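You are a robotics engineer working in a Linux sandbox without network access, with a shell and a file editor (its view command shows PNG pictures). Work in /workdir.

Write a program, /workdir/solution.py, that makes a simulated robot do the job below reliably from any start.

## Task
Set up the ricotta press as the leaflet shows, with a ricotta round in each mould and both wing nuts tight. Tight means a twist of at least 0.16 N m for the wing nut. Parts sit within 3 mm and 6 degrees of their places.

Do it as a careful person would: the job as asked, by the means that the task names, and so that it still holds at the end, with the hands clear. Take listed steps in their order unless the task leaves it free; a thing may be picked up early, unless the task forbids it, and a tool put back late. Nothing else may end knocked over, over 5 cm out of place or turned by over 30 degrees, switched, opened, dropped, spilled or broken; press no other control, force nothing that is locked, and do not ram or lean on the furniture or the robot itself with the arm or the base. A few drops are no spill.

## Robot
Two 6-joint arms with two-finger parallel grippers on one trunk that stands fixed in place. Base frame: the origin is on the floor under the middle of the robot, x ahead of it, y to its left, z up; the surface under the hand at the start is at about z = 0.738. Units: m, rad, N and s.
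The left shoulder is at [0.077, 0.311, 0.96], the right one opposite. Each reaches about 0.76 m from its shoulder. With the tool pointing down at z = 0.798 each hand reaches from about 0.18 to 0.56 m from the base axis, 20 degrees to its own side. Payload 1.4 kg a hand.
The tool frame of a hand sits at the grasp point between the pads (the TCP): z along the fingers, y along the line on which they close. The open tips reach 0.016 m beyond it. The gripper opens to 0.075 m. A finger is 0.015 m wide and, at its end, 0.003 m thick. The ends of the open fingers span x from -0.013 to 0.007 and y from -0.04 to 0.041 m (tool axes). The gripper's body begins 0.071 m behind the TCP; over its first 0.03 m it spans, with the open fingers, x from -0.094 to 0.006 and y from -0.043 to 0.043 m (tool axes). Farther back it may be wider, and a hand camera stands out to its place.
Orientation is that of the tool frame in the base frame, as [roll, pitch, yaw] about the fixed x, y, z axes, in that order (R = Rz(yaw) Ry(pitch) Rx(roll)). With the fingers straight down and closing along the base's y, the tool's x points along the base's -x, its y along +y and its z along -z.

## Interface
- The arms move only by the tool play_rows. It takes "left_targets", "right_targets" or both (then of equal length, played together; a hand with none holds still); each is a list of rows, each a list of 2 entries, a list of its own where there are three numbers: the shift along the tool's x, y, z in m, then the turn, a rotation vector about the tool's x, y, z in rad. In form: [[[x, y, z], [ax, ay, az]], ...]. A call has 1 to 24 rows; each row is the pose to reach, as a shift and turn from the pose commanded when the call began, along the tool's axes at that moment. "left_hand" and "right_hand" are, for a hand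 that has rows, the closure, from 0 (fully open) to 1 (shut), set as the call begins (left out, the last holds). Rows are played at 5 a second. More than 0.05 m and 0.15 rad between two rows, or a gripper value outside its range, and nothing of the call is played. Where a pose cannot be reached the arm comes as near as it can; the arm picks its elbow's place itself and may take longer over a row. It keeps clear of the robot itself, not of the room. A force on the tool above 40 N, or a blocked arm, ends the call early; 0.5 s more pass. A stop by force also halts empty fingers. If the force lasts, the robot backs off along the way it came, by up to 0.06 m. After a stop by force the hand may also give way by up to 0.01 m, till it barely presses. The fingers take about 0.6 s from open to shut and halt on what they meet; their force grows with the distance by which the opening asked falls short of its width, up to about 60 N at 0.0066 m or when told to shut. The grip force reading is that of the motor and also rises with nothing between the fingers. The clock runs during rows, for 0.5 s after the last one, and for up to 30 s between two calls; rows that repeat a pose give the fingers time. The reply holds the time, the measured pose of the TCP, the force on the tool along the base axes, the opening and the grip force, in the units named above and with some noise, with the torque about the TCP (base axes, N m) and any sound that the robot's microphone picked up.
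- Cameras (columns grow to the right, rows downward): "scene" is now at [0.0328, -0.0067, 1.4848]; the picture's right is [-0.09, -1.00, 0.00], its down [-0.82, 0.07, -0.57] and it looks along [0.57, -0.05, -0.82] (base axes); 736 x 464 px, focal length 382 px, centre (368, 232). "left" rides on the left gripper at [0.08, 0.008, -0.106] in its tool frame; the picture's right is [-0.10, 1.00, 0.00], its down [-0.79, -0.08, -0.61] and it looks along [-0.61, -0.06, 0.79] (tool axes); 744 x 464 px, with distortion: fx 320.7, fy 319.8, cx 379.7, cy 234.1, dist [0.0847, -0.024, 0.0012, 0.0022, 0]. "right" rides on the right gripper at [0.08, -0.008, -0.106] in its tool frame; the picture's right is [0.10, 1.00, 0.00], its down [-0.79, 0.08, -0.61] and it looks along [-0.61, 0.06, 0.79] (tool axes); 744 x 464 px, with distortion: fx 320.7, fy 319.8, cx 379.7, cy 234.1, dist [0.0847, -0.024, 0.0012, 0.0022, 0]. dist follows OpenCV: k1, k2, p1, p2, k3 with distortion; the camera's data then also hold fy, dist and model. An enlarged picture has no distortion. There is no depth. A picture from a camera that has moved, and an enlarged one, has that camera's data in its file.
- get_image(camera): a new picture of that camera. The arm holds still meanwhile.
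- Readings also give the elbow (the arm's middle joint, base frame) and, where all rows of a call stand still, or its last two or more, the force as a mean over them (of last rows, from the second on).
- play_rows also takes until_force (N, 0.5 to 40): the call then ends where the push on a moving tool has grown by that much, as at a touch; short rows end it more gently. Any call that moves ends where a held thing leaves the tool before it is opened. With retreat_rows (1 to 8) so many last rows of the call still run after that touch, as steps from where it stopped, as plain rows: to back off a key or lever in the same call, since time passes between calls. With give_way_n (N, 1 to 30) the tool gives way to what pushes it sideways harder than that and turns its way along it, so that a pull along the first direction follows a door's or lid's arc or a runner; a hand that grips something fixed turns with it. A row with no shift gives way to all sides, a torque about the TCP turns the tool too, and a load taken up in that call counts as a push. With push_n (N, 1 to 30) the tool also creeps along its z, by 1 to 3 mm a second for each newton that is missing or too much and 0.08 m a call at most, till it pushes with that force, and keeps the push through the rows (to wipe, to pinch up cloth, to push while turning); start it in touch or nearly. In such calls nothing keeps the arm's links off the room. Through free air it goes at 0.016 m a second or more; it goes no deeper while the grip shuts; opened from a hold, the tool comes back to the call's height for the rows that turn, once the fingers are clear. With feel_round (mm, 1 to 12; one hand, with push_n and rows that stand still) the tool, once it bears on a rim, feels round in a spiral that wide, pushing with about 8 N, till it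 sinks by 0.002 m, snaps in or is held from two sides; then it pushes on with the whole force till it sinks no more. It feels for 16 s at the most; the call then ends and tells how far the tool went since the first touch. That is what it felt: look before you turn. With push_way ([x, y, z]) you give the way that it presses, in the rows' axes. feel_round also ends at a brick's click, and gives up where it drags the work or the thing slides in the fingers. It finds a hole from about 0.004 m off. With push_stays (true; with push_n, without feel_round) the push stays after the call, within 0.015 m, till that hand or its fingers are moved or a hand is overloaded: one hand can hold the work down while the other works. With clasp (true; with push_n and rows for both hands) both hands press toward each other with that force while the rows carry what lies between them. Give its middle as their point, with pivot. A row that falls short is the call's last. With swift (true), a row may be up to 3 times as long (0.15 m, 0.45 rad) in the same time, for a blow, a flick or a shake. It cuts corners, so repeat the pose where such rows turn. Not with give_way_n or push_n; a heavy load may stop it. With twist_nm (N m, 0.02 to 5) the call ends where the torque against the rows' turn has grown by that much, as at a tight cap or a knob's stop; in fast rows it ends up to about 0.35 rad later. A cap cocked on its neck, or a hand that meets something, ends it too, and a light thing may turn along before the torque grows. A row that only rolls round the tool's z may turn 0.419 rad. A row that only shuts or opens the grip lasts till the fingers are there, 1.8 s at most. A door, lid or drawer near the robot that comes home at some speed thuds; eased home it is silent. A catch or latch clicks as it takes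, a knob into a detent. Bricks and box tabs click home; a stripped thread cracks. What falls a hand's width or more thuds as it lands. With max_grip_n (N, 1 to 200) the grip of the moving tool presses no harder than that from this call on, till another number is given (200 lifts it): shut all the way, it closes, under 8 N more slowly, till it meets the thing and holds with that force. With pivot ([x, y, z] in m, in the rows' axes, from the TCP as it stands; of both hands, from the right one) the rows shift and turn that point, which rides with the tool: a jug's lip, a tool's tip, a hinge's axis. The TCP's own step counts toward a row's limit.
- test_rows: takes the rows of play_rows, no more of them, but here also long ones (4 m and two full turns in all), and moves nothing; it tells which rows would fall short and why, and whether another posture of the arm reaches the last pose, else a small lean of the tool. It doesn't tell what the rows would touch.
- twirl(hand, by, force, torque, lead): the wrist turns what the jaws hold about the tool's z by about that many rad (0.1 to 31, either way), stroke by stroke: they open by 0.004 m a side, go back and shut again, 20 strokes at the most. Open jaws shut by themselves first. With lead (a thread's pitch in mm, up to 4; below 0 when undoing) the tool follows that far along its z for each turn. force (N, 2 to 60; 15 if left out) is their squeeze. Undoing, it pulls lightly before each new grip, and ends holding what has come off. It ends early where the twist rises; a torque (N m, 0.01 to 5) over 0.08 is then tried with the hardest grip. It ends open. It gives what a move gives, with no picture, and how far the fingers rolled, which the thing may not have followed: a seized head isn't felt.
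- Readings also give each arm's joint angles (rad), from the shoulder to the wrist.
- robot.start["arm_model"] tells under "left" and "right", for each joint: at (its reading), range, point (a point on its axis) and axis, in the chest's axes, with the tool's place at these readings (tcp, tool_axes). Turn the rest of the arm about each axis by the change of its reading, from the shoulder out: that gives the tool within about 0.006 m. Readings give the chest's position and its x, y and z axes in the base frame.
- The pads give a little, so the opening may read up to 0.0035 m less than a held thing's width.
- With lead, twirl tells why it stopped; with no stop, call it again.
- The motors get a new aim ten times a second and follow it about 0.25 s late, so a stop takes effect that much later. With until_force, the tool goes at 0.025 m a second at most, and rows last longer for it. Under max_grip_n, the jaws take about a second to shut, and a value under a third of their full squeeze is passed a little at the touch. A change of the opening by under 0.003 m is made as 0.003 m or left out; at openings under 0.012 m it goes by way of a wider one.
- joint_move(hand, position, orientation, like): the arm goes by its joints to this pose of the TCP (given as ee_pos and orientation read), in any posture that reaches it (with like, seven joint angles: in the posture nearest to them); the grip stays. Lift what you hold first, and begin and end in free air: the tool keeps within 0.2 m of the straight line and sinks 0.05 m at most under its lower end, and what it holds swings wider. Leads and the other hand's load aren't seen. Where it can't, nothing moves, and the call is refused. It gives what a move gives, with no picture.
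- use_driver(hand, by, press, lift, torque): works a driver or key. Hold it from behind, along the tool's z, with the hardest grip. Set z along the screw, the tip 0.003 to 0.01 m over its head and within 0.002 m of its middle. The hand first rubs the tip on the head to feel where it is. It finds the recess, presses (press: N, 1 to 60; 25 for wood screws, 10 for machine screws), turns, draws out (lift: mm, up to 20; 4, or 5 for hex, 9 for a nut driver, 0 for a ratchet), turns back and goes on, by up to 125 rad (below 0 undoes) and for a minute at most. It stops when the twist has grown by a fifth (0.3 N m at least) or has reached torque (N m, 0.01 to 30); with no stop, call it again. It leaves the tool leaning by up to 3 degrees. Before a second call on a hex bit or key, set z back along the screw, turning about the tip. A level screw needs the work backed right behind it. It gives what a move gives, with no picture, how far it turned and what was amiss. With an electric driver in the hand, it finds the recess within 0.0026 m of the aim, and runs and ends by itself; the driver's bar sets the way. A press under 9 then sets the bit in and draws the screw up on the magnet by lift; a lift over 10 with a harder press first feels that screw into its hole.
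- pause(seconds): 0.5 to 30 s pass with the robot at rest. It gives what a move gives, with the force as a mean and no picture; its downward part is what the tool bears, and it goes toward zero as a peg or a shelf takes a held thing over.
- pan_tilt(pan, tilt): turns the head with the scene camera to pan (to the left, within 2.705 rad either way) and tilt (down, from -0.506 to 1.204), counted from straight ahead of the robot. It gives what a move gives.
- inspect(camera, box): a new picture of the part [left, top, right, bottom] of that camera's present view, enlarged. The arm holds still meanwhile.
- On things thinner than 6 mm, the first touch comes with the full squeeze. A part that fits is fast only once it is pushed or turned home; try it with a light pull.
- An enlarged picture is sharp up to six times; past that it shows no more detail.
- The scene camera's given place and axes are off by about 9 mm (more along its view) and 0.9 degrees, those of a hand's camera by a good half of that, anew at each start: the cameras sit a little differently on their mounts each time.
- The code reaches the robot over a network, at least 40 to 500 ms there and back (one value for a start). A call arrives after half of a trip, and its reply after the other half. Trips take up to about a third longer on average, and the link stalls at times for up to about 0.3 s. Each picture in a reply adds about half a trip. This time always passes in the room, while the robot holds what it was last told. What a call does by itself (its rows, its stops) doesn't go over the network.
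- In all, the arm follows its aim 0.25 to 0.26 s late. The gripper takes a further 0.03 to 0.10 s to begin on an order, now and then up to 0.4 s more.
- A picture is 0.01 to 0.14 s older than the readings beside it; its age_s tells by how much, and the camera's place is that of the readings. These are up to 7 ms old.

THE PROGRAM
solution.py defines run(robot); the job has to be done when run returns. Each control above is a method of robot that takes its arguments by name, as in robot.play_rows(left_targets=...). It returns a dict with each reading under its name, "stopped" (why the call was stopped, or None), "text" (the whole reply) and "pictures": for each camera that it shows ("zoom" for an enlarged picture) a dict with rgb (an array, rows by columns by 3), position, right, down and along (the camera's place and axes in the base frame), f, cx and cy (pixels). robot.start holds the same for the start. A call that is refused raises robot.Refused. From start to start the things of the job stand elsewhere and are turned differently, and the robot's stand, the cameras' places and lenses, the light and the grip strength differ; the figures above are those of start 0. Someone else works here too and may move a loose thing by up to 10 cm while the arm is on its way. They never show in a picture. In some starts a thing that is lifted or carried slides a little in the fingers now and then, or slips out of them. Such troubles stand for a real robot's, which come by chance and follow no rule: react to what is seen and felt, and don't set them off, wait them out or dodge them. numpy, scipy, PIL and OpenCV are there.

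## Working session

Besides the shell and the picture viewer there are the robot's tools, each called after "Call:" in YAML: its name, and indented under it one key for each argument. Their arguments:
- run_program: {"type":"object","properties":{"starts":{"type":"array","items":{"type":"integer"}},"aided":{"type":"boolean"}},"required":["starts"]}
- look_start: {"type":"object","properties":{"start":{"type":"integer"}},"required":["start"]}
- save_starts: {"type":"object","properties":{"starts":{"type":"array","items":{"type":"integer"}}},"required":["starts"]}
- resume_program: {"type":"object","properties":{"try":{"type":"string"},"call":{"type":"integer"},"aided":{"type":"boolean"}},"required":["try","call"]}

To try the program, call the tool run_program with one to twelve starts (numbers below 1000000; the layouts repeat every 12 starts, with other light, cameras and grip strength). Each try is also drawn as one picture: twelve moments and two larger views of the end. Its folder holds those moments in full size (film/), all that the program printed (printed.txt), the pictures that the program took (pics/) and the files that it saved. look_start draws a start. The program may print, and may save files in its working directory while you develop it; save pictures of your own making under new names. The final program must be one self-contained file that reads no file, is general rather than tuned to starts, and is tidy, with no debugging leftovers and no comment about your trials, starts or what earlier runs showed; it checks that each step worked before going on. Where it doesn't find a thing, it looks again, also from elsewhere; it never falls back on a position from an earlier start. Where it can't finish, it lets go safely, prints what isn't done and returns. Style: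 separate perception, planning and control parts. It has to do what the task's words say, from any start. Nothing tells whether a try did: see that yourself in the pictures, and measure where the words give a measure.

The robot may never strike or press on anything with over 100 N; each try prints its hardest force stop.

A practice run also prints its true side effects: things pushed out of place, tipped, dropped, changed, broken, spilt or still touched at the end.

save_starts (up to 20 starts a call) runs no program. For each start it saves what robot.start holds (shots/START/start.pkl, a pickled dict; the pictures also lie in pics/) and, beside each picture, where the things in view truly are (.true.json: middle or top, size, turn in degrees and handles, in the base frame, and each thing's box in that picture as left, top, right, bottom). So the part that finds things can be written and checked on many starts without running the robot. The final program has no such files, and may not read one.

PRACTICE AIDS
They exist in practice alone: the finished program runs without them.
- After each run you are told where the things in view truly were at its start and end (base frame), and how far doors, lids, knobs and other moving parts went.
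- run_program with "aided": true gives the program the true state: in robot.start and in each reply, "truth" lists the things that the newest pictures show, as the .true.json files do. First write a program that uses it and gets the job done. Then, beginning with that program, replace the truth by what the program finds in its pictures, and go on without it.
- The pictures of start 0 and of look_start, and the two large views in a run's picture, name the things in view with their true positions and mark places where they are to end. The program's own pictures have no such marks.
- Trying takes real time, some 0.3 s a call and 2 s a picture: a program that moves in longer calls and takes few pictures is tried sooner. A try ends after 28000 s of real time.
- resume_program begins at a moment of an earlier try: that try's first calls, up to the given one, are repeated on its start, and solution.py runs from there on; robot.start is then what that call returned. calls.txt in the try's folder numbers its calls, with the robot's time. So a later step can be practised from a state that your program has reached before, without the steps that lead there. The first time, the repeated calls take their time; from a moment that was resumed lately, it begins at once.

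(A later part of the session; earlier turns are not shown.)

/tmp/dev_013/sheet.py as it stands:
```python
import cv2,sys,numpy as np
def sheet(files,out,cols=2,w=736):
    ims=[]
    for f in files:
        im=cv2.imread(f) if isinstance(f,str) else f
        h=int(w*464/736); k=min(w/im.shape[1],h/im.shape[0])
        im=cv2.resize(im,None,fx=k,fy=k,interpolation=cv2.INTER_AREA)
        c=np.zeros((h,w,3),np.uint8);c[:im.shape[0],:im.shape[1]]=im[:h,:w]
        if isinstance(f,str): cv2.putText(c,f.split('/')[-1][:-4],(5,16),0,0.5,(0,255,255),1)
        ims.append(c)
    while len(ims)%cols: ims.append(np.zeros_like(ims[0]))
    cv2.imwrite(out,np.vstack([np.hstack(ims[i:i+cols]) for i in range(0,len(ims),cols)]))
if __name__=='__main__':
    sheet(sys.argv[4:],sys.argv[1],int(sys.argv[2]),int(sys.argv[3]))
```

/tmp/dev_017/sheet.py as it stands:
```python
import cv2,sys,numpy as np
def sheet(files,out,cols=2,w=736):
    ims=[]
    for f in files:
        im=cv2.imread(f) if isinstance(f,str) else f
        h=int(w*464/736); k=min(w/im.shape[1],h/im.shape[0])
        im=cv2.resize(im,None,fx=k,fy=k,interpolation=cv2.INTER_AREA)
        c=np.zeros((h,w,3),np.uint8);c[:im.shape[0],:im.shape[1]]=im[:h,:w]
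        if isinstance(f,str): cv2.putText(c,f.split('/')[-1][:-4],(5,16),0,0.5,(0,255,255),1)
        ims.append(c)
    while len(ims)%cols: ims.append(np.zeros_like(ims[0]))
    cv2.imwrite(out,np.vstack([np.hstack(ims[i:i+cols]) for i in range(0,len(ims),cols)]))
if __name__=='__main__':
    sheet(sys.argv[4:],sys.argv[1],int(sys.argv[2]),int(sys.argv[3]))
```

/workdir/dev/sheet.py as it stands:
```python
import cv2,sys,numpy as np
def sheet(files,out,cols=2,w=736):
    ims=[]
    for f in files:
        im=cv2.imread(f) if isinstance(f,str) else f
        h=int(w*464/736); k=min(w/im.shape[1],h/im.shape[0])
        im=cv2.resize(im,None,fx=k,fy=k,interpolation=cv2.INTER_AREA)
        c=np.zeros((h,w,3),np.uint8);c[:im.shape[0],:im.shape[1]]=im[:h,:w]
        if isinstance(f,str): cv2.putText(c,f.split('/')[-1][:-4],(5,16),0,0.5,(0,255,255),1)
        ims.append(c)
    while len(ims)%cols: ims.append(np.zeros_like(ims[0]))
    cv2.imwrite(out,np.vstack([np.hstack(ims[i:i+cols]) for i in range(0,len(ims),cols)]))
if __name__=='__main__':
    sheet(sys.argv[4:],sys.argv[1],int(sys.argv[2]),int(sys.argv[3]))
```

Call:
run_program:
  starts: [144,145,146,147,148,149,150,151,152,153,154,155]
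  aided: true

```text
start 144: the program ran to its end; ended at 2104 s after 915 calls; force stops 0; side effects: none; picture: runs/025_start144/film.png
truly, at the start (base frame, m): press base middle [0.494, -0.077, 0.819], turned 61.0 degrees; cheese mould middle [0.64, 0.278, 0.77], turned -85.0 degrees; ricotta round middle [0.544, 0.269, 0.762], turned -85.0 degrees; wooden follower middle [0.448, 0.26, 0.765], turned -85.0 degrees; rod spacer middle [0.513, -0.392, 0.751], turned -99.0 degrees; cheese mould middle [0.648, 0.193, 0.77], turned -85.0 degrees; ricotta round middle [0.552, 0.184, 0.762], turned -85.0 degrees; wooden follower middle [0.455, 0.175, 0.765], turned -85.0 degrees; rod spacer middle [0.576, -0.402, 0.751], turned -99.0 degrees; pressing bar middle [0.489, -0.322, 0.75], turned -9.0 degrees; wing nut middle [0.445, -0.381, 0.752], turned -99.0 degrees; wing nut middle [0.381, -0.372, 0.752], turned -99.0 degrees; press bar tray middle [0.483, -0.357, 0.744], turned -99.0 degrees; curd tray middle [0.548, 0.227, 0.744], turned -85.0 degrees
truly, at the end (base frame, m): press base middle [0.404, -0.016, 0.819], turned 87.0 degrees; cheese mould middle [0.4, 0.021, 0.79], turned -48.0 degrees; wooden follower middle [0.4, 0.021, 0.829], turned -125.0 degrees; rod spacer middle [0.393, -0.108, 0.876], turned -54.0 degrees; cheese mould middle [0.395, -0.052, 0.79], turned 169.0 degrees; ricotta round middle [0.396, -0.051, 0.786], turned -125.0 degrees; wooden follower middle [0.396, -0.052, 0.829], turned -161.0 degrees; rod spacer middle [0.401, 0.076, 0.876], turned -33.0 degrees; pressing bar middle [0.397, -0.015, 0.86], turned 87.0 degrees; wing nut middle [0.393, -0.108, 0.896], turned 177.0 degrees; wing nut middle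 [0.401, 0.076, 0.896], turned -165.0 degrees; press bar tray middle [0.485, -0.357, 0.744], turned -99.0 degrees
Done: the press is set up; twists on the nuts 0.36 and 0.35 N m.

start 145: the program ran to its end; ended at 1919 s after 989 calls; force stops 0; side effects: none; picture: runs/025_start145/film.png
truly, at the start (base frame, m): press base middle [0.501, 0.029, 0.833], turned -78.0 degrees; cheese mould middle [0.606, 0.34, 0.777], turned -90.0 degrees; ricotta round middle [0.507, 0.34, 0.768], turned -90.0 degrees; wooden follower middle [0.408, 0.34, 0.772], turned -90.0 degrees; rod spacer middle [0.499, -0.281, 0.755], turned -106.0 degrees; cheese mould middle [0.606, 0.247, 0.777], turned -90.0 degrees; ricotta round middle [0.507, 0.247, 0.768], turned -90.0 degrees; wooden follower middle [0.408, 0.247, 0.772], turned -90.0 degrees; rod spacer middle [0.563, -0.299, 0.755], turned -106.0 degrees; pressing bar middle [0.481, -0.21, 0.753], turned -16.0 degrees; wing nut middle [0.43, -0.261, 0.757], turned -106.0 degrees; wing nut middle [0.366, -0.242, 0.757], turned -106.0 degrees; curd tray middle [0.507, 0.293, 0.747], turned -90.0 degrees; press bar tray middle [0.472, -0.243, 0.747], turned -106.0 degrees
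truly, at the end (base frame, m): press base middle [0.38, 0.08, 0.833], turned -70.0 degrees; cheese mould middle [0.372, 0.121, 0.8], turned -177.0 degrees; ricotta round middle [0.371, 0.12, 0.796], turned -137.0 degrees; wooden follower middle [0.373, 0.121, 0.845], turned -139.0 degrees; rod spacer middle [0.424, -0.015, 0.899], turned -70.0 degrees; cheese mould middle [0.401, 0.044, 0.8], turned -115.0 degrees; ricotta round middle [0.402, 0.043, 0.796], turned -161.0 degrees; wooden follower middle [0.402, 0.045, 0.845], turned -161.0 degrees; rod spacer middle [0.35, 0.181, 0.899], turned -46.0 degrees; pressing bar middle [0.387, 0.083, 0.88], turned 111.0 degrees; wing nut middle [0.424, -0.016, 0.922], turned 0.0 degrees; wing nut middle [0.35, 0.181, 0.922], turned 25.0 degrees; curd tray middle [0.508, 0.317, 0.747], turned -96.0 degrees
Trouble: the press is not where it was.
Trouble: the press is not where it was.
Done: the press is set up; twists on the nuts 0.31 and 0.30 N m.

start 146: the program ran to its end; ended at 1688 s after 918 calls; force stops 0; side effects: none; picture: runs/025_start146/film.png
truly, at the start (base frame, m): press base middle [0.535, -0.015, 0.839], turned 149.0 degrees; cheese mould middle [0.667, 0.278, 0.782], turned -110.0 degrees; ricotta round middle [0.573, 0.313, 0.773], turned -110.0 degrees; wooden follower middle [0.479, 0.348, 0.776], turned -110.0 degrees; rod spacer middle [0.558, -0.307, 0.76], turned -86.0 degrees; cheese mould middle [0.637, 0.197, 0.782], turned -110.0 degrees; ricotta round middle [0.543, 0.232, 0.773], turned -110.0 degrees; wooden follower middle [0.449, 0.267, 0.776], turned -110.0 degrees; rod spacer middle [0.622, -0.302, 0.76], turned -86.0 degrees; pressing bar middle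 [0.518, -0.242, 0.758], turned 4.0 degrees; wing nut middle [0.488, -0.312, 0.761], turned -86.0 degrees; wing nut middle [0.424, -0.316, 0.761], turned -86.0 degrees; press bar tray middle [0.521, -0.278, 0.752], turned -86.0 degrees
truly, at the end (base frame, m): press base middle [0.405, -0.023, 0.839], turned 85.0 degrees; cheese mould middle [0.394, -0.064, 0.805], turned -129.0 degrees; ricotta round middle [0.394, -0.064, 0.801], turned 168.0 degrees; wooden follower middle [0.395, -0.063, 0.851], turned -174.0 degrees; rod spacer middle [0.389, -0.128, 0.905], turned -52.0 degrees; cheese mould middle [0.401, 0.019, 0.805], turned -53.0 degrees; wooden follower middle [0.401, 0.02, 0.851], turned -152.0 degrees; rod spacer middle [0.406, 0.083, 0.905], turned -26.0 degrees; pressing bar middle [0.398, -0.023, 0.886], turned 85.0 degrees; wing nut middle [0.407, 0.083, 0.928], turned 99.0 degrees; wing nut middle [0.389, -0.128, 0.928], turned 173.0 degrees; press bar tray middle [0.52, -0.278, 0.752], turned -86.0 degrees
Trouble: the mould is not where it was.
Done: the press is set up; twists on the nuts 0.32 and 0.42 N m.

start 147: the program ran to its end; ended at 2282 s after 1301 calls; force stops 0; side effects: none; picture: runs/025_start147/film.png
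truly, at the start (base frame, m): press base middle [0.453, 0.01, 0.836], turned 71.0 degrees; cheese mould middle [0.581, 0.341, 0.778], turned -103.0 degrees; ricotta round middle [0.491, 0.362, 0.77], turned -103.0 degrees; wooden follower middle [0.401, 0.382, 0.773], turned -103.0 degrees; rod spacer middle [0.474, -0.283, 0.757], turned -102.0 degrees; cheese mould middle [0.562, 0.254, 0.778], turned -103.0 degrees; ricotta round middle [0.471, 0.274, 0.77], turned -103.0 degrees; wooden follower middle [0.381, 0.295, 0.773], turned -103.0 degrees; rod spacer middle [0.542, -0.298, 0.757], turned -102.0 degrees; pressing bar middle [0.451, -0.214, 0.755], turned -12.0 degrees; wing nut middle [0.401, -0.267, 0.758], turned -102.0 degrees; wing nut middle [0.334, -0.252, 0.758], turned -102.0 degrees; curd tray middle [0.481, 0.318, 0.748], turned -103.0 degrees; press bar tray middle [0.444, -0.247, 0.748], turned -102.0 degrees
truly, at the end (base frame, m): press base middle [0.383, 0.041, 0.836], turned 103.0 degrees; cheese mould middle [0.385, -0.002, 0.802], turned -160.0 degrees; ricotta round middle [0.364, 0.081, 0.798], turned -153.0 degrees; wooden follower middle [0.386, -0.002, 0.848], turned 169.0 degrees; rod spacer middle [0.4, -0.064, 0.903], turned -68.0 degrees; cheese mould middle [0.366, 0.081, 0.802], turned -169.0 degrees; ricotta round middle [0.386, -0.002, 0.798], turned -176.0 degrees; wooden follower middle [0.366, 0.08, 0.848], turned -139.0 degrees; rod spacer middle [0.351, 0.143, 0.903], turned -48.0 degrees; pressing bar middle [0.375, 0.04, 0.883], turned 103.0 degrees; wing nut middle [0.4, -0.064, 0.926], turned 50.0 degrees; wing nut middle [0.351, 0.144, 0.926], turned 80.0 degrees; curd tray middle [0.481, 0.318, 0.748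], turned -103.0 degrees; press bar tray middle [0.444, -0.247, 0.748], turned -102.0 degrees; leaflet middle [0.749, -0.01, 0.875], turned -95.0 degrees
Trouble: the nut does not come tight.
Trouble: the nut does not come tight.
^^^^^^^^^^^^
  File "/workdir/dev/p6_hand.py", line 126, in nudge
    self.play(poses_along([self.pose, goal], step, 0.1))
    ~~~~~~~~~^^^^^^^^^^^^^^^^^^^^^^^^^^^^^^^^^^^^^^^^^^^
  File "/workdir/dev/p6_hand.py", line 89, in play
    reply = self.link.call("play_rows", **{f"{self.side}_targets": rows}, **options)
  File "/workdir/dev/p6_hand.py", line 13, in call
    reply = getattr(self.robot, control)(**arguments)
  File "/workdir/dev/dbg.py", line 10, in f
    if s.n>CAP[0]: raise RuntimeError('dev call cap')
                   ^^^^^^^^^^^^^^^^^^^^^^^^^^^^^^^^^^
RuntimeError: dev call cap

start 148: the program ran to its end; ended at 1976 s after 969 calls; force stops 0; side effects: none; picture: runs/025_start148/film.png
truly, at the start (base frame, m): press base middle [0.509, 0.125, 0.836], turned -51.0 degrees; cheese mould middle [0.58, 0.46, 0.783], turned -99.0 degrees; ricotta round middle [0.49, 0.475, 0.774], turned -99.0 degrees; wooden follower middle [0.4, 0.489, 0.777], turned -99.0 degrees; rod spacer middle [0.579, -0.171, 0.762], turned -84.0 degrees; cheese mould middle [0.564, 0.367, 0.783], turned -99.0 degrees; ricotta round middle [0.475, 0.382, 0.774], turned -99.0 degrees; wooden follower middle [0.385, 0.397, 0.777], turned -99.0 degrees; rod spacer middle [0.647, -0.164, 0.762], turned -84.0 degrees; pressing bar middle [0.536, -0.107, 0.76], turned 6.0 degrees; wing nut middle [0.505, -0.178, 0.763], turned -84.0 degrees; wing nut middle [0.437, -0.185, 0.763], turned -84.0 degrees; curd tray middle [0.482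, 0.428, 0.754], turned -99.0 degrees; press bar tray middle [0.539, -0.143, 0.754], turned -84.0 degrees
truly, at the end (base frame, m): press base middle [0.372, 0.061, 0.836], turned -81.0 degrees; cheese mould middle [0.386, 0.022, 0.805], turned -172.0 degrees; ricotta round middle [0.374, 0.102, 0.801], turned -163.0 degrees; wooden follower middle [0.373, 0.102, 0.848], turned -162.0 degrees; rod spacer middle [0.394, -0.037, 0.899], turned -69.0 degrees; cheese mould middle [0.373, 0.102, 0.805], turned 152.0 degrees; ricotta round middle [0.387, 0.022, 0.801], turned 174.0 degrees; wooden follower middle [0.386, 0.022, 0.848], turned -82.0 degrees; rod spacer middle [0.363, 0.161, 0.899], turned -46.0 degrees; pressing bar middle [0.378, 0.063, 0.881], turned 99.0 degrees; wing nut middle [0.394, -0.037, 0.921], turned -78.0 degrees; wing nut middle [0.364, 0.162, 0.921], turned -60.0 degrees; curd tray middle [0.482, 0.428, 0.754], turned -99.0 degrees
Trouble: the round is not where it was.
Done: the press is set up; twists on the nuts 0.43 and 0.35 N m.

start 149: the program ran to its end; ended at 1664 s after 942 calls; force stops 0; side effects: none; picture: runs/025_start149/film.png
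truly, at the start (base frame, m): press base middle [0.471, 0.001, 0.816], turned 20.0 degrees; cheese mould middle [0.628, 0.295, 0.765], turned -90.0 degrees; ricotta round middle [0.536, 0.295, 0.757], turned -90.0 degrees; wooden follower middle [0.445, 0.294, 0.76], turned -90.0 degrees; rod spacer middle [0.502, -0.299, 0.746], turned -90.0 degrees; cheese mould middle [0.628, 0.196, 0.765], turned -90.0 degrees; ricotta round middle [0.536, 0.196, 0.757], turned -90.0 degrees; wooden follower middle [0.445, 0.196, 0.76], turned -90.0 degrees; rod spacer middle [0.567, -0.298, 0.746], turned -90.0 degrees; pressing bar middle [0.466, -0.237, 0.744], turned 0.0 degrees; wing nut middle [0.432, -0.299, 0.747], turned -90.0 degrees; wing nut middle [0.367, -0.299, 0.747], turned -90.0 degrees; curd tray middle [0.536, 0.245, 0.738], turned -90.0 degrees; press bar tray middle [0.467, -0.27, 0.738], turned -90.0 degrees
truly, at the end (base frame, m): press base middle [0.418, 0.003, 0.816], turned 84.0 degrees; cheese mould middle [0.415, 0.042, 0.786], turned -37.0 degrees; ricotta round middle [0.409, -0.034, 0.782], turned -143.0 degrees; wooden follower middle [0.416, 0.043, 0.827], turned -128.0 degrees; rod spacer middle [0.401, -0.092, 0.876], turned -55.0 degrees; cheese mould middle [0.408, -0.035, 0.786], turned -121.0 degrees; ricotta round middle [0.417, 0.041, 0.782], turned -127.0 degrees; wooden follower middle [0.409, -0.034, 0.827], turned -135.0 degrees; rod spacer middle [0.422, 0.099, 0.876], turned -28.0 degrees; pressing bar middle [0.411, 0.004, 0.859], turned 84.0 degrees; wing nut middle [0.422, 0.099, 0.897], turned 108.0 degrees; wing nut middle [0.401, -0.092, 0.897], turned -79.0 degrees; press bar tray middle [0.467, -0.27, 0.738],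 turned -90.0 degrees
Trouble: the left arm stopped in row 12 (left hand): the held thing left the tool; the commanded pose is now the measured one.
Trouble: the press is not where it was.
Done: the press is set up; twists on the nuts 0.31 and 0.35 N m.

start 150: the program ran to its end; ended at 2408 s after 1145 calls; force stops 0; side effects: none; picture: runs/025_start150/film.png
truly, at the start (base frame, m): press base middle [0.493, -0.075, 0.827], turned -102.0 degrees; cheese mould middle [0.623, 0.221, 0.771], turned -94.0 degrees; ricotta round middle [0.528, 0.228, 0.763], turned -94.0 degrees; wooden follower middle [0.433, 0.234, 0.766], turned -94.0 degrees; rod spacer middle [0.505, -0.389, 0.75], turned -92.0 degrees; cheese mould middle [0.616, 0.129, 0.771], turned -94.0 degrees; ricotta round middle [0.521, 0.135, 0.763], turned -94.0 degrees; wooden follower middle [0.426, 0.142, 0.766], turned -94.0 degrees; rod spacer middle [0.569, -0.391, 0.75], turned -92.0 degrees; pressing bar middle [0.473, -0.326, 0.748], turned -2.0 degrees; wing nut middle [0.436, -0.386, 0.751], turned -92.0 degrees; wing nut middle [0.372, -0.384, 0.751], turned -92.0 degrees; press bar tray middle [0.472, -0.359, 0.742], turned -92.0 degrees; curd tray middle [0.525, 0.182, 0.742], turned -94.0 degrees
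truly, at the end (base frame, m): press base middle [0.384, -0.059, 0.827], turned -95.0 degrees; cheese mould middle [0.396, -0.018, 0.794], turned -50.0 degrees; wooden follower middle [0.396, -0.019, 0.839], turned -125.0 degrees; rod spacer middle [0.4, 0.045, 0.893], turned -30.0 degrees; cheese mould middle [0.388, -0.102, 0.794], turned -130.0 degrees; ricotta round middle [0.388, -0.103, 0.79], turned -130.0 degrees; wooden follower middle [0.388, -0.103, 0.839], turned -131.0 degrees; rod spacer middle [0.382, -0.164, 0.893], turned -48.0 degrees; pressing bar middle [0.391, -0.06, 0.874], turned 85.0 degrees; wing nut middle [0.382, -0.165, 0.916], turned -65.0 degrees; wing nut middle [0.4, 0.045, 0.916], turned -59.0 degrees; press bar tray middle [0.472, -0.359, 0.742], turned -92.0 degrees
Trouble: the press is not where it was.
Trouble: the press is not where it was.
Trouble: the press is not where it was.
Trouble: the press is not where it was.
Done: the press is set up; twists on the nuts 0.31 and 0.36 N m.

start 151: the program ran to its end; ended at 1927 s after 1142 calls; force stops 0; side effects: none; picture: runs/025_start151/film.png
truly, at the start (base frame, m): press base middle [0.447, -0.099, 0.825], turned 166.0 degrees; cheese mould middle [0.572, 0.218, 0.768], turned -92.0 degrees; ricotta round middle [0.477, 0.221, 0.76], turned -92.0 degrees; wooden follower middle [0.383, 0.225, 0.763], turned -92.0 degrees; rod spacer middle [0.456, -0.381, 0.747], turned -90.0 degrees; cheese mould middle [0.569, 0.13, 0.768], turned -92.0 degrees; ricotta round middle [0.474, 0.134, 0.76], turned -92.0 degrees; wooden follower middle [0.38, 0.137, 0.763], turned -92.0 degrees; rod spacer middle [0.523, -0.381, 0.747], turned -90.0 degrees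; pressing bar middle [0.42, -0.313, 0.745], turned 0.0 degrees; wing nut middle [0.384, -0.381, 0.748], turned -90.0 degrees; wing nut middle [0.317, -0.382, 0.748], turned -90.0 degrees; press bar tray middle [0.42, -0.35, 0.739], turned -90.0 degrees; curd tray middle [0.476, 0.177, 0.738], turned -92.0 degrees
truly, at the end (base frame, m): press base middle [0.326, -0.078, 0.825], turned -94.0 degrees; cheese mould middle [0.337, -0.037, 0.792], turned -157.0 degrees; ricotta round middle [0.33, -0.12, 0.787], turned -149.0 degrees; wooden follower middle [0.336, -0.036, 0.837], turned -128.0 degrees; rod spacer middle [0.342, 0.027, 0.891], turned -36.0 degrees; cheese mould middle [0.33, -0.121, 0.792], turned -135.0 degrees; ricotta round middle [0.338, -0.037, 0.787], turned -127.0 degrees; wooden follower middle [0.329, -0.122, 0.837], turned -133.0 degrees; rod spacer middle [0.325, -0.183, 0.891], turned -58.0 degrees; pressing bar middle [0.333, -0.078, 0.872], turned 85.0 degrees; wing nut middle [0.325, -0.184, 0.923], turned 18.0 degrees; press bar tray middle [0.42, -0.35, 0.739], turned -90.0 degrees
Trouble: the right arm stopped in row 17 (right hand): the held thing left the tool; the commanded pose is now the measured one.
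Trouble: the press is not where it was.
Trouble: the press is not where it was.
Trouble: the nut is not seen in its seat.
Trouble: the nut is not seen in its seat.
Trouble: no nut is to be seen.
Trouble: no nut is to be seen.
Trouble: no nut is to be seen.
Trouble: no nut is to be seen.
Trouble: no nut is to be seen.
Trouble: no nut is to be seen.
Trouble: no nut is to be seen.
Not done: 1 x nut not in place, 2 x nut not tight.

start 152: the program ran to its end; ended at 1960 s after 1046 calls; force stops 0; side effects: none; picture: runs/025_start152/film.png
truly, at the start (base frame, m): press base middle [0.488, -0.076, 0.839], turned 92.0 degrees; cheese mould middle [0.613, 0.244, 0.782], turned -95.0 degrees; ricotta round middle [0.521, 0.251, 0.774], turned -95.0 degrees; wooden follower middle [0.429, 0.258, 0.777], turned -95.0 degrees; rod spacer middle [0.484, -0.383, 0.762], turned -86.0 degrees; cheese mould middle [0.605, 0.147, 0.782], turned -95.0 degrees; ricotta round middle [0.513, 0.154, 0.774], turned -95.0 degrees; wooden follower middle [0.421, 0.161, 0.777], turned -95.0 degrees; rod spacer middle [0.549, -0.378, 0.762], turned -86.0 degrees; pressing bar middle [0.444, -0.324, 0.76], turned 4.0 degrees; wing nut middle [0.414, -0.388, 0.763], turned -86.0 degrees; wing nut middle [0.349, -0.392, 0.763], turned -86.0 degrees; curd tray middle [0.517, 0.202, 0.753], turned -95.0 degrees; press bar tray middle [0.447, -0.357, 0.753], turned -86.0 degrees
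truly, at the end (base frame, m): press base middle [0.382, -0.013, 0.839], turned 84.0 degrees; cheese mould middle [0.379, 0.029, 0.806], turned -158.0 degrees; ricotta round middle [0.378, 0.03, 0.801], turned -138.0 degrees; wooden follower middle [0.37, -0.053, 0.851], turned -160.0 degrees; rod spacer middle [0.387, 0.091, 0.904], turned -25.0 degrees; cheese mould middle [0.37, -0.054, 0.806], turned -130.0 degrees; ricotta round middle [0.369, -0.053, 0.801], turned -145.0 degrees; wooden follower middle [0.379, 0.028, 0.851], turned -122.0 degrees; rod spacer middle [0.363, -0.117, 0.904], turned -41.0 degrees; pressing bar middle [0.376, -0.012, 0.885], turned 84.0 degrees; wing nut middle [0.363, -0.117, 0.927], turned -76.0 degrees; wing nut middle [0.387, 0.092, 0.927], turned -59.0 degrees; press bar tray middle [0.447, -0.357, 0.753], turned -86.0 degrees
Trouble: the press is not where it was.
Trouble: the mould does not go into its seat.
Done: the press is set up; twists on the nuts 0.32 and 0.35 N m.

start 153: the program ran to its end; ended at 2156 s after 994 calls; force stops 0; side effects: none; picture: runs/025_start153/film.png
truly, at the start (base frame, m): press base middle [0.482, -0.056, 0.842], turned -96.0 degrees; cheese mould middle [0.574, 0.279, 0.785], turned -91.0 degrees; ricotta round middle [0.475, 0.282, 0.777], turned -91.0 degrees; wooden follower middle [0.376, 0.284, 0.78], turned -91.0 degrees; cheese mould middle [0.572, 0.187, 0.785], turned -91.0 degrees; ricotta round middle [0.473, 0.189, 0.777], turned -91.0 degrees; wooden follower middle [0.374, 0.191, 0.78], turned -91.0 degrees; pressing bar middle [0.483, -0.263, 0.762], turned -8.0 degrees; wing nut middle [0.44, -0.322, 0.765], turned -98.0 degrees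; wing nut middle [0.376, -0.313, 0.765], turned -98.0 degrees; press bar tray middle [0.478, -0.297, 0.756], turned -98.0 degrees; curd tray middle [0.474, 0.235, 0.755], turned -91.0 degrees
truly, at the end (base frame, m): press base middle [0.362, -0.023, 0.842], turned -84.0 degrees; cheese mould middle [0.366, 0.02, 0.809], turned -65.0 degrees; ricotta round middle [0.375, -0.066, 0.805], turned -172.0 degrees; wooden follower middle [0.365, 0.02, 0.854], turned -133.0 degrees; rod spacer middle [0.36, 0.082, 0.908], turned -65.0 degrees; cheese mould middle [0.374, -0.065, 0.809], turned -142.0 degrees; ricotta round middle [0.367, 0.02, 0.805], turned -118.0 degrees; wooden follower middle [0.375, -0.066, 0.854], turned -140.0 degrees; rod spacer middle [0.379, -0.127, 0.908], turned -71.0 degrees; pressing bar middle [0.369, -0.023, 0.889], turned 95.0 degrees; wing nut middle [0.38, -0.127, 0.931], turned 72.0 degrees; wing nut middle [0.36, 0.082, 0.931], turned 88.0 degrees; press bar tray middle [0.48, -0.297, 0.756], turned -98.0 degrees; curd tray middle [0.474, 0.235, 0.755], turned -91.0 degrees
Trouble: the press is not where it was.
Trouble: the press is not where it was.
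Done: the press is set up; twists on the nuts 0.34 and 0.30 N m.

start 154: the program ran to its end; ended at 1485 s after 896 calls; force stops 0; side effects: none; picture: runs/025_start154/film.png
truly, at the start (base frame, m): press base middle [0.471, 0.014, 0.818], turned -62.0 degrees; cheese mould middle [0.525, 0.372, 0.766], turned -86.0 degrees; ricotta round middle [0.434, 0.366, 0.758], turned -86.0 degrees; wooden follower middle [0.343, 0.359, 0.761], turned -86.0 degrees; rod spacer middle [0.522, -0.281, 0.746], turned -89.0 degrees; cheese mould middle [0.532, 0.276, 0.766], turned -86.0 degrees; ricotta round middle [0.441, 0.27, 0.758], turned -86.0 degrees; wooden follower middle [0.35, 0.263, 0.761], turned -86.0 degrees; pressing bar middle [0.483, -0.217, 0.744], turned 1.0 degrees; wing nut middle [0.448, -0.282, 0.747], turned -89.0 degrees; wing nut middle [0.379, -0.284, 0.747], turned -89.0 degrees; curd tray middle [0.438, 0.318, 0.739], turned -86.0 degrees; press bar tray middle [0.484, -0.252, 0.738], turned -89.0 degrees
truly, at the end (base frame, m): press base middle [0.367, 0.018, 0.818], turned -90.0 degrees; cheese mould middle [0.373, -0.021, 0.787], turned 11.0 degrees; wooden follower middle [0.373, -0.02, 0.829], turned 169.0 degrees; rod spacer middle [0.373, -0.08, 0.879], turned -57.0 degrees; cheese mould middle [0.374, 0.057, 0.787], turned -142.0 degrees; ricotta round middle [0.374, 0.057, 0.783], turned -122.0 degrees; wooden follower middle [0.374, 0.056, 0.829], turned -108.0 degrees; rod spacer middle [0.374, 0.116, 0.879], turned -31.0 degrees; pressing bar middle [0.374, 0.018, 0.862], turned 90.0 degrees; wing nut middle [0.374, 0.116, 0.908], turned 48.0 degrees; wing nut middle [0.319, -0.148,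 0.743], turned 14.0 degrees; curd tray middle [0.438, 0.318, 0.739], turned -86.0 degrees
Trouble: the left arm stopped in row 7 (left hand): the held thing left the tool; the commanded pose is now the measured one.
Trouble: the round is not where it was.
Trouble: the nut is not seen in its seat.
Trouble: the fingers did not close on the nut.
Trouble: the nut is not where it was.
Trouble: the fingers did not close on the nut.
Trouble: the fingers did not close on the nut.
Trouble: the fingers did not close on the nut.
Trouble: the fingers did not close on the nut.
Trouble: the fingers did not close on the nut.
Trouble: the nut is not where it was.
Trouble: the nut is not where it was.
Not done: 1 x nut not in place, 2 x nut not tight.

start 155: the program ran to its end; ended at 2340 s after 1185 calls; force stops 0; side effects: none; picture: runs/025_start155/film.png
truly, at the start (base frame, m): press base middle [0.566, -0.177, 0.833], turned -102.0 degrees; cheese mould middle [0.608, 0.149, 0.775], turned -107.0 degrees; ricotta round middle [0.516, 0.177, 0.766], turned -107.0 degrees; wooden follower middle [0.424, 0.205, 0.769], turned -107.0 degrees; rod spacer middle [0.485, -0.447, 0.753], turned -94.0 degrees; cheese mould middle [0.583, 0.065, 0.775], turned -107.0 degrees; ricotta round middle [0.491, 0.093, 0.766], turned -107.0 degrees; wooden follower middle [0.399, 0.12, 0.769], turned -107.0 degrees; rod spacer middle [0.545, -0.452, 0.753], turned -94.0 degrees; pressing bar middle [0.458, -0.38, 0.751], turned -4.0 degrees; wing nut middle [0.42, -0.442, 0.754], turned -94.0 degrees; wing nut middle [0.36, -0.438, 0.754], turned -94.0 degrees; press bar tray middle [0.455, -0.415, 0.744], turned -94.0 degrees; curd tray middle [0.503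, 0.135, 0.744], turned -107.0 degrees; leaflet middle [0.781, -0.262, 0.871], turned -100.0 degrees
truly, at the end (base frame, m): press base middle [0.349, -0.105, 0.833], turned -92.0 degrees; cheese mould middle [0.355, -0.147, 0.799], turned -134.0 degrees; ricotta round middle [0.355, -0.145, 0.795], turned -162.0 degrees; wooden follower middle [0.358, -0.061, 0.845], turned -143.0 degrees; rod spacer middle [0.354, -0.212, 0.9], turned -61.0 degrees; cheese mould middle [0.358, -0.061, 0.799], turned -47.0 degrees; ricotta round middle [0.359, -0.063, 0.795], turned -130.0 degrees; wooden follower middle [0.356, -0.146, 0.845], turned -135.0 degrees; rod spacer middle [0.359, 0.002, 0.9], turned -32.0 degrees; pressing bar middle [0.356, -0.104, 0.881], turned 89.0 degrees; wing nut middle [0.354, -0.213, 0.923], turned -170.0 degrees; wing nut middle [0.359, 0.003, 0.923], turned -142.0 degrees; press bar tray middle [0.457, -0.415, 0.744], turned -94.0 degrees
Trouble: the press is not where it was.
Trouble: the press is not where it was.
Done: the press is set up; twists on the nuts 0.32 and 0.33 N m.
```

```bash
cd /workdir/runs; cp -r ../dev /tmp/dev_025; for d in 025_*; do echo == $d; grep -B1 "TROUBLE" $d/dbg.txt | grep -v '^--' | head -10 | sed "s/\['work', 'install', //; s/  */ /g; s/the press is not where it was/PRESS/" | cut -c1-125; done
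```

```text
== 025_start144
== 025_start145
 111 fit locate press 3 sc 0.70 n 24 cost 4.2 [ -4.4 16.9 -12.5] [1. 1.1 0. ]
 111 TROUBLE PRESS 'put', 'approach_press', 'sight_press']
 235 fit locate press 4 sc 0.11 n 588 cost 1.9 [-2.2 5. 2.4] [ 1.4 -0.1 -1.5]
 235 TROUBLE PRESS 'put', 'sight_seat']
== 025_start146
 141 fit locate mould 3 sc 0.15 n 272 cost 4.3 [15.3 -3.9 -7.3] [-0.4 0.7 -0. ]
 141 TROUBLE the mould is not where it was 'fetch', 'take', 'sight']
== 025_start147
 953 swing 179 False strain [-0.4 -0.2 -0.2] 0.5 Mz 0.01 op 75.0
 953 TROUBLE the nut does not come tight ['work', 'tighten', 'screw']
1224 swing 177 False strain [-1.1 1.5 1.4] 0.1 Mz -0.03 op 75.0
1224 TROUBLE the nut does not come tight ['work', 'tighten', 'screw']
== 025_start148
 239 fit pinpoint round 1 sc 0.04 n 136 cost 1.2 [ 0.1 4.9 -0.3] [-0. 0. 0.]
 239 TROUBLE the round is not where it was 'fetch', 'take', 'sight']
== 025_start149
 65 STOP play_rows stopped in row 12 (left hand): the held thing left the tool; the commanded pose is now the measured one
 65 TROUBLE the left arm stopped in row 12 (left hand): the held thing left the tool; the commanded pose is now the measured 
 161 fit locate press 3 sc 0.55 n 19 cost 1.9 [-7.2 11.7 -6.2] [0.7 1. 0.2]
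 161 TROUBLE PRESS 'put', 'approach_press', 'sight_press']
== 025_start150
 178 fit locate press 4 sc 0.00 n 0 cost 0.0 [0. 0. 0.] [0. 0. 0.]
 178 TROUBLE PRESS 'put', 'approach_press', 'sight_press']
 201 fit locate press 4 sc 0.00 n 0 cost 0.0 [0. 0. 0.] [0. 0. 0.]
 201 TROUBLE PRESS 'put', 'approach_press', 'sight_press']
 269 fit locate press 4 sc 0.00 n 0 cost 0.0 [0. 0. 0.] [0. 0. 0.]
 269 TROUBLE PRESS 'put', 'approach_press', 'sight_press']
 292 fit locate press 4 sc 0.00 n 0 cost 0.0 [0. 0. 0.] [0. 0. 0.]
 292 TROUBLE PRESS 'put', 'approach_press', 'sight_press']
== 025_start151
 43 STOP play_rows stopped in row 17 (right hand): the held thing left the tool; the commanded pose is now the measured one
 43 TROUBLE the right arm stopped in row 17 (right hand): the held thing left the tool; the commanded pose is now the measure
 178 fit locate press 4 sc 0.00 n 0 cost 0.0 [0. 0. 0.] [0. 0. 0.]
 178 TROUBLE PRESS 'put', 'approach_press', 'sight_press']
 201 fit locate press 4 sc 0.00 n 0 cost 0.0 [0. 0. 0.] [0. 0. 0.]
 201 TROUBLE PRESS 'put', 'approach_press', 'sight_press']
 665 judge nut absent [ 90.8 5.6 161.3] 2 true []
 665 TROUBLE the nut is not seen in its seat 'put', 'release']
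 758 judge nut absent [ 92.2 5.5 160.3] 2 true [([100.0, 6.0, 169.0], 0)]
 758 TROUBLE the nut is not seen in its seat 'put', 'release']
== 025_start152
 107 fit locate press 3 sc 0.00 n 0 cost 0.0 [0. 0. 0.] [0. 0. 0.]
 107 TROUBLE PRESS 'put', 'approach_press', 'sight_press']
 288 fit weigh_up_grasp mould 1 sc 0.56 n 411 cost 0.0 [-0.1 -0.2 0.1] [ 0. -0.1 0. ]
 288 TROUBLE the mould does not go into its seat 'put']
== 025_start153
 156 fit locate press 4 sc 0.00 n 0 cost 0.0 [0. 0. 0.] [0. 0. 0.]
 156 TROUBLE PRESS 'put', 'approach_press', 'sight_press']
 180 fit locate press 4 sc 0.00 n 0 cost 0.0 [0. 0. 0.] [0. 0. 0.]
 180 TROUBLE PRESS 'put', 'approach_press', 'sight_press']
== 025_start154
 174 STOP play_rows stopped in row 7 (left hand): the held thing left the tool; the commanded pose is now the measured one
 174 TROUBLE the left arm stopped in row 7 (left hand): the held thing left the tool; the commanded pose is now the measured 
 279 fit locate round 3 sc 0.07 n 159 cost 8.7 [ 2.4 -23.5 13.6] [-2.7 0.4 -0.5]
 279 TROUBLE the round is not where it was 'fetch', 'take', 'sight']
 675 judge nut absent [-106.2 2.3 164.5] 4 true [([-100.0, 7.0, 170.0], 0)]
 675 TROUBLE the nut is not seen in its seat 'put', 'release']
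 699 close_in [ 35.4 -27.5 -83.9] strain [0. 0. 0.]
 701 TROUBLE the fingers did not close on the nut 'fetch', 'take']
 717 fit pinpoint nut 1 sc 0.31 n 125 cost 0.0 [-0.1 0. 0.1] [-0. 0. -0.1]
 717 TROUBLE the nut is not where it was 'fetch', 'take', 'sight']
== 025_start155
 266 fit locate press 4 sc 0.00 n 0 cost 0.0 [0. 0. 0.] [0. 0. 0.]
 266 TROUBLE PRESS 'put', 'approach_press', 'sight_press']
 289 fit locate press 4 sc 0.28 n 73 cost 13.0 [14.2 29.1 -4.7] [-2.8 -1.1 -0.1]
 289 TROUBLE PRESS 'put', 'approach_press', 'sight_press']
```

```bash
cd /workdir/runs; python3 ../dev/sheet.py /tmp/s.jpg 3 560 025_start150/fit/0178.jpg 025_start155/fit/0289.jpg 025_start145/fit/0235.jpg 025_start151/fit/0665.jpg 025_start151/fit/0758.jpg 025_start154/fit/0675.jpg; L(){ awk -v a=$2 -v b=$3 '$1>=a && $1<=b' 025_start$1/dbg.txt | sed 's/  */ /g' | cut -c1-140; }; L 145 222 235; echo; L 151 640 665;  echo; L 154 662 701
```

```text
 224 sink foot-mouth [ 1.1 0.5 -2.3] z/s 33.3 strain [ 1.2 0.5 -8.5] F [ 2.3 -7.1 7.6]
 227 sink foot-mouth [ 1.9 0.2 -2.5] z/s 33.1 strain [ 0.4 0.4 -8.3] F [ 2.4 -6.6 8.1]
 230 fit weigh_up_grasp mould 1 sc 0.56 n 457 cost 0.1 [0. 0.2 0.6] [0.4 0. 0. ]
 230 fit weigh_up_grasp mould 1 sc 0.56 n 457 cost 0.0 [0. 0.2 0.6] [0.4 0. 0. ]
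 234 settle [ 4. -5.5 3.3] [-1. -0.6 -0.3]
 235 fit weigh_up_grasp mould 1 sc 0.58 n 410 cost 0.1 [-0. 0.1 0. ] [-0. -0.2 -0. ]
 235 fit weigh_up_grasp mould 1 sc 0.58 n 410 cost 0.0 [-0. 0.1 0. ] [-0. -0.2 -0.1]
 235 fit locate press 4 sc 0.11 n 588 cost 1.9 [-2.2 5. 2.4] [ 1.4 -0.1 -1.5]
 235 TROUBLE the press is not where it was ['work', 'install', 'put', 'sight_seat']

 642 fit locate press 12 sc 0.52 n 937 cost 1.6 [ 3.5 0.3 -0.8] [1. 0.9 0.8]
 644 settle [5.7 0.6 0. ] [ 0.1 -0.4 0.1]
 645 fit locate press 12 sc 0.51 n 245 cost 0.1 [-1. -1.5 0.7] [-0.1 0.1 -0.6]
 646 settle [-0.7 -0.2 1.3] [ 0.1 -0.2 -0.2]
 647 fit weigh_up_grasp nut 1 sc 0.46 n 209 cost 1.5 [ 0.5 0.2 -0. ] [0.4 0.3 0.8]
 647 fit weigh_up_grasp nut 1 sc 0.46 n 209 cost 0.4 [ 0.5 0.2 -0. ] [0.4 0.3 0.8]
 647 fit locate press 12 sc 0.49 n 242 cost 1.5 [ 1.3 2. -2.4] [0.6 0.5 0.7]
 648 fit pinpoint rod 1 sc 0.54 n 80 cost 73.3 [-3.6 -3.9 5. ] [-0.5 -0.3 0. ]
 652 settle [ 0.2 -0.1 1.9] [-0. -0.4 0. ]
 660 sink foot-mouth [ 0.2 -0.8 -3.9] z/s 171.0 strain [ -0.3 0.5 -10. ] F [2.6 3.1 5. ]
 660 >> release 1
 664 fit locate press 13 sc 0.36 n 386 cost 2.2 [ 4.5 0.9 -2.5] [-0.8 -1.2 -0.5]
 665 fit judge_seat nut 1 sc 0.26 n 228 cost 17.2 [ -5.9 -10. -7.2] [-0.3 1.6 -0.1]
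 665 judge nut absent [ 90.8 5.6 161.3] 2 true []
 665 TROUBLE the nut is not seen in its seat ['work', 'install', 'put', 'release']

 662 settle [-0.3 0.1 0.4] [-0.1 -0.1 -0.1]
 670 sink foot-mouth [ 0.7 0.5 -4.1] z/s 170.4 strain [-1. -0.8 -8.3] F [3.2 2.5 5.4]
 670 >> release -1
 672 SOUND ['heard: thud']
 674 fit locate press 14 sc 0.44 n 518 cost 1.5 [-0.4 1.3 -5.4] [-0.6 0.1 0.2]
 675 fit judge_seat nut 1 sc 0.24 n 239 cost 6.6 [-2.4 -6.6 -3.5] [ 3.6 -0.8 -1.6]
 675 judge nut absent [-106.2 2.3 164.5] 4 true [([-100.0, 7.0, 170.0], 0)]
 675 TROUBLE the nut is not seen in its seat ['work', 'install', 'put', 'release']
 679 fit follow_press press 13 sc 0.60 n 1156 cost 1.1 [-1. 0.2 2.5] [-0.4 -0.2 0. ]
 679 press [389. 9. 698.] 90 scale 0.991 [('press', [0.367, 0.018, 0.818], -90.0, 0)]
 684 parts ['n'] 2 294
 684 truth [('press', [0.367, 0.018, 0.818], -90.0, 0), ('mould', [0.373, -0.021, 0.787], 11.0, 0), ('round', [0.374, -0.02, 0.783], 168.0, 
 684 >> work
 684 >> install nut
 684 choose left [ 333. -159. 698.] lean 0 end -1 [14. 40.]
 684 >> take
 688 settle [ 4.9 -40.8 -18.7] [ 0.4 -1.8 2.3]
 689 fit locate nut 1 sc 0.48 n 123 cost 1.4 [ 4.3 10.5 2. ] [ 1.7 -1.2 1.2]
 689 fit pinpoint nut 1 sc 0.49 n 122 cost 0.0 [-0. 0.1 0. ] [0.4 0.1 0.4]
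 689 fit pinpoint nut 1 sc 0.48 n 124 cost 0.1 [ 0.1 -0. -0.1] [-0. -0.1 -0.2]
 693 settle [ 26.8 -29.5 -63.5] [ 2.2 -3. 3.4]
 694 fit locate nut 1 sc 0.48 n 156 cost 0.7 [-1.4 0.1 1. ] [0. 0.4 0.4]
 694 fit pinpoint nut 1 sc 0.48 n 155 cost 0.0 [-0.2 0. 0.2] [0. 0. 0.1]
 694 fit pinpoint nut 1 sc 0.48 n 156 cost 0.1 [-0.2 0. 0.1] [-0. 0. 0.1]
 699 close_in [ 35.4 -27.5 -83.9] strain [0. 0. 0.]
 701 TROUBLE the fingers did not close on the nut ['work', 'install', 'fetch', 'take']
```

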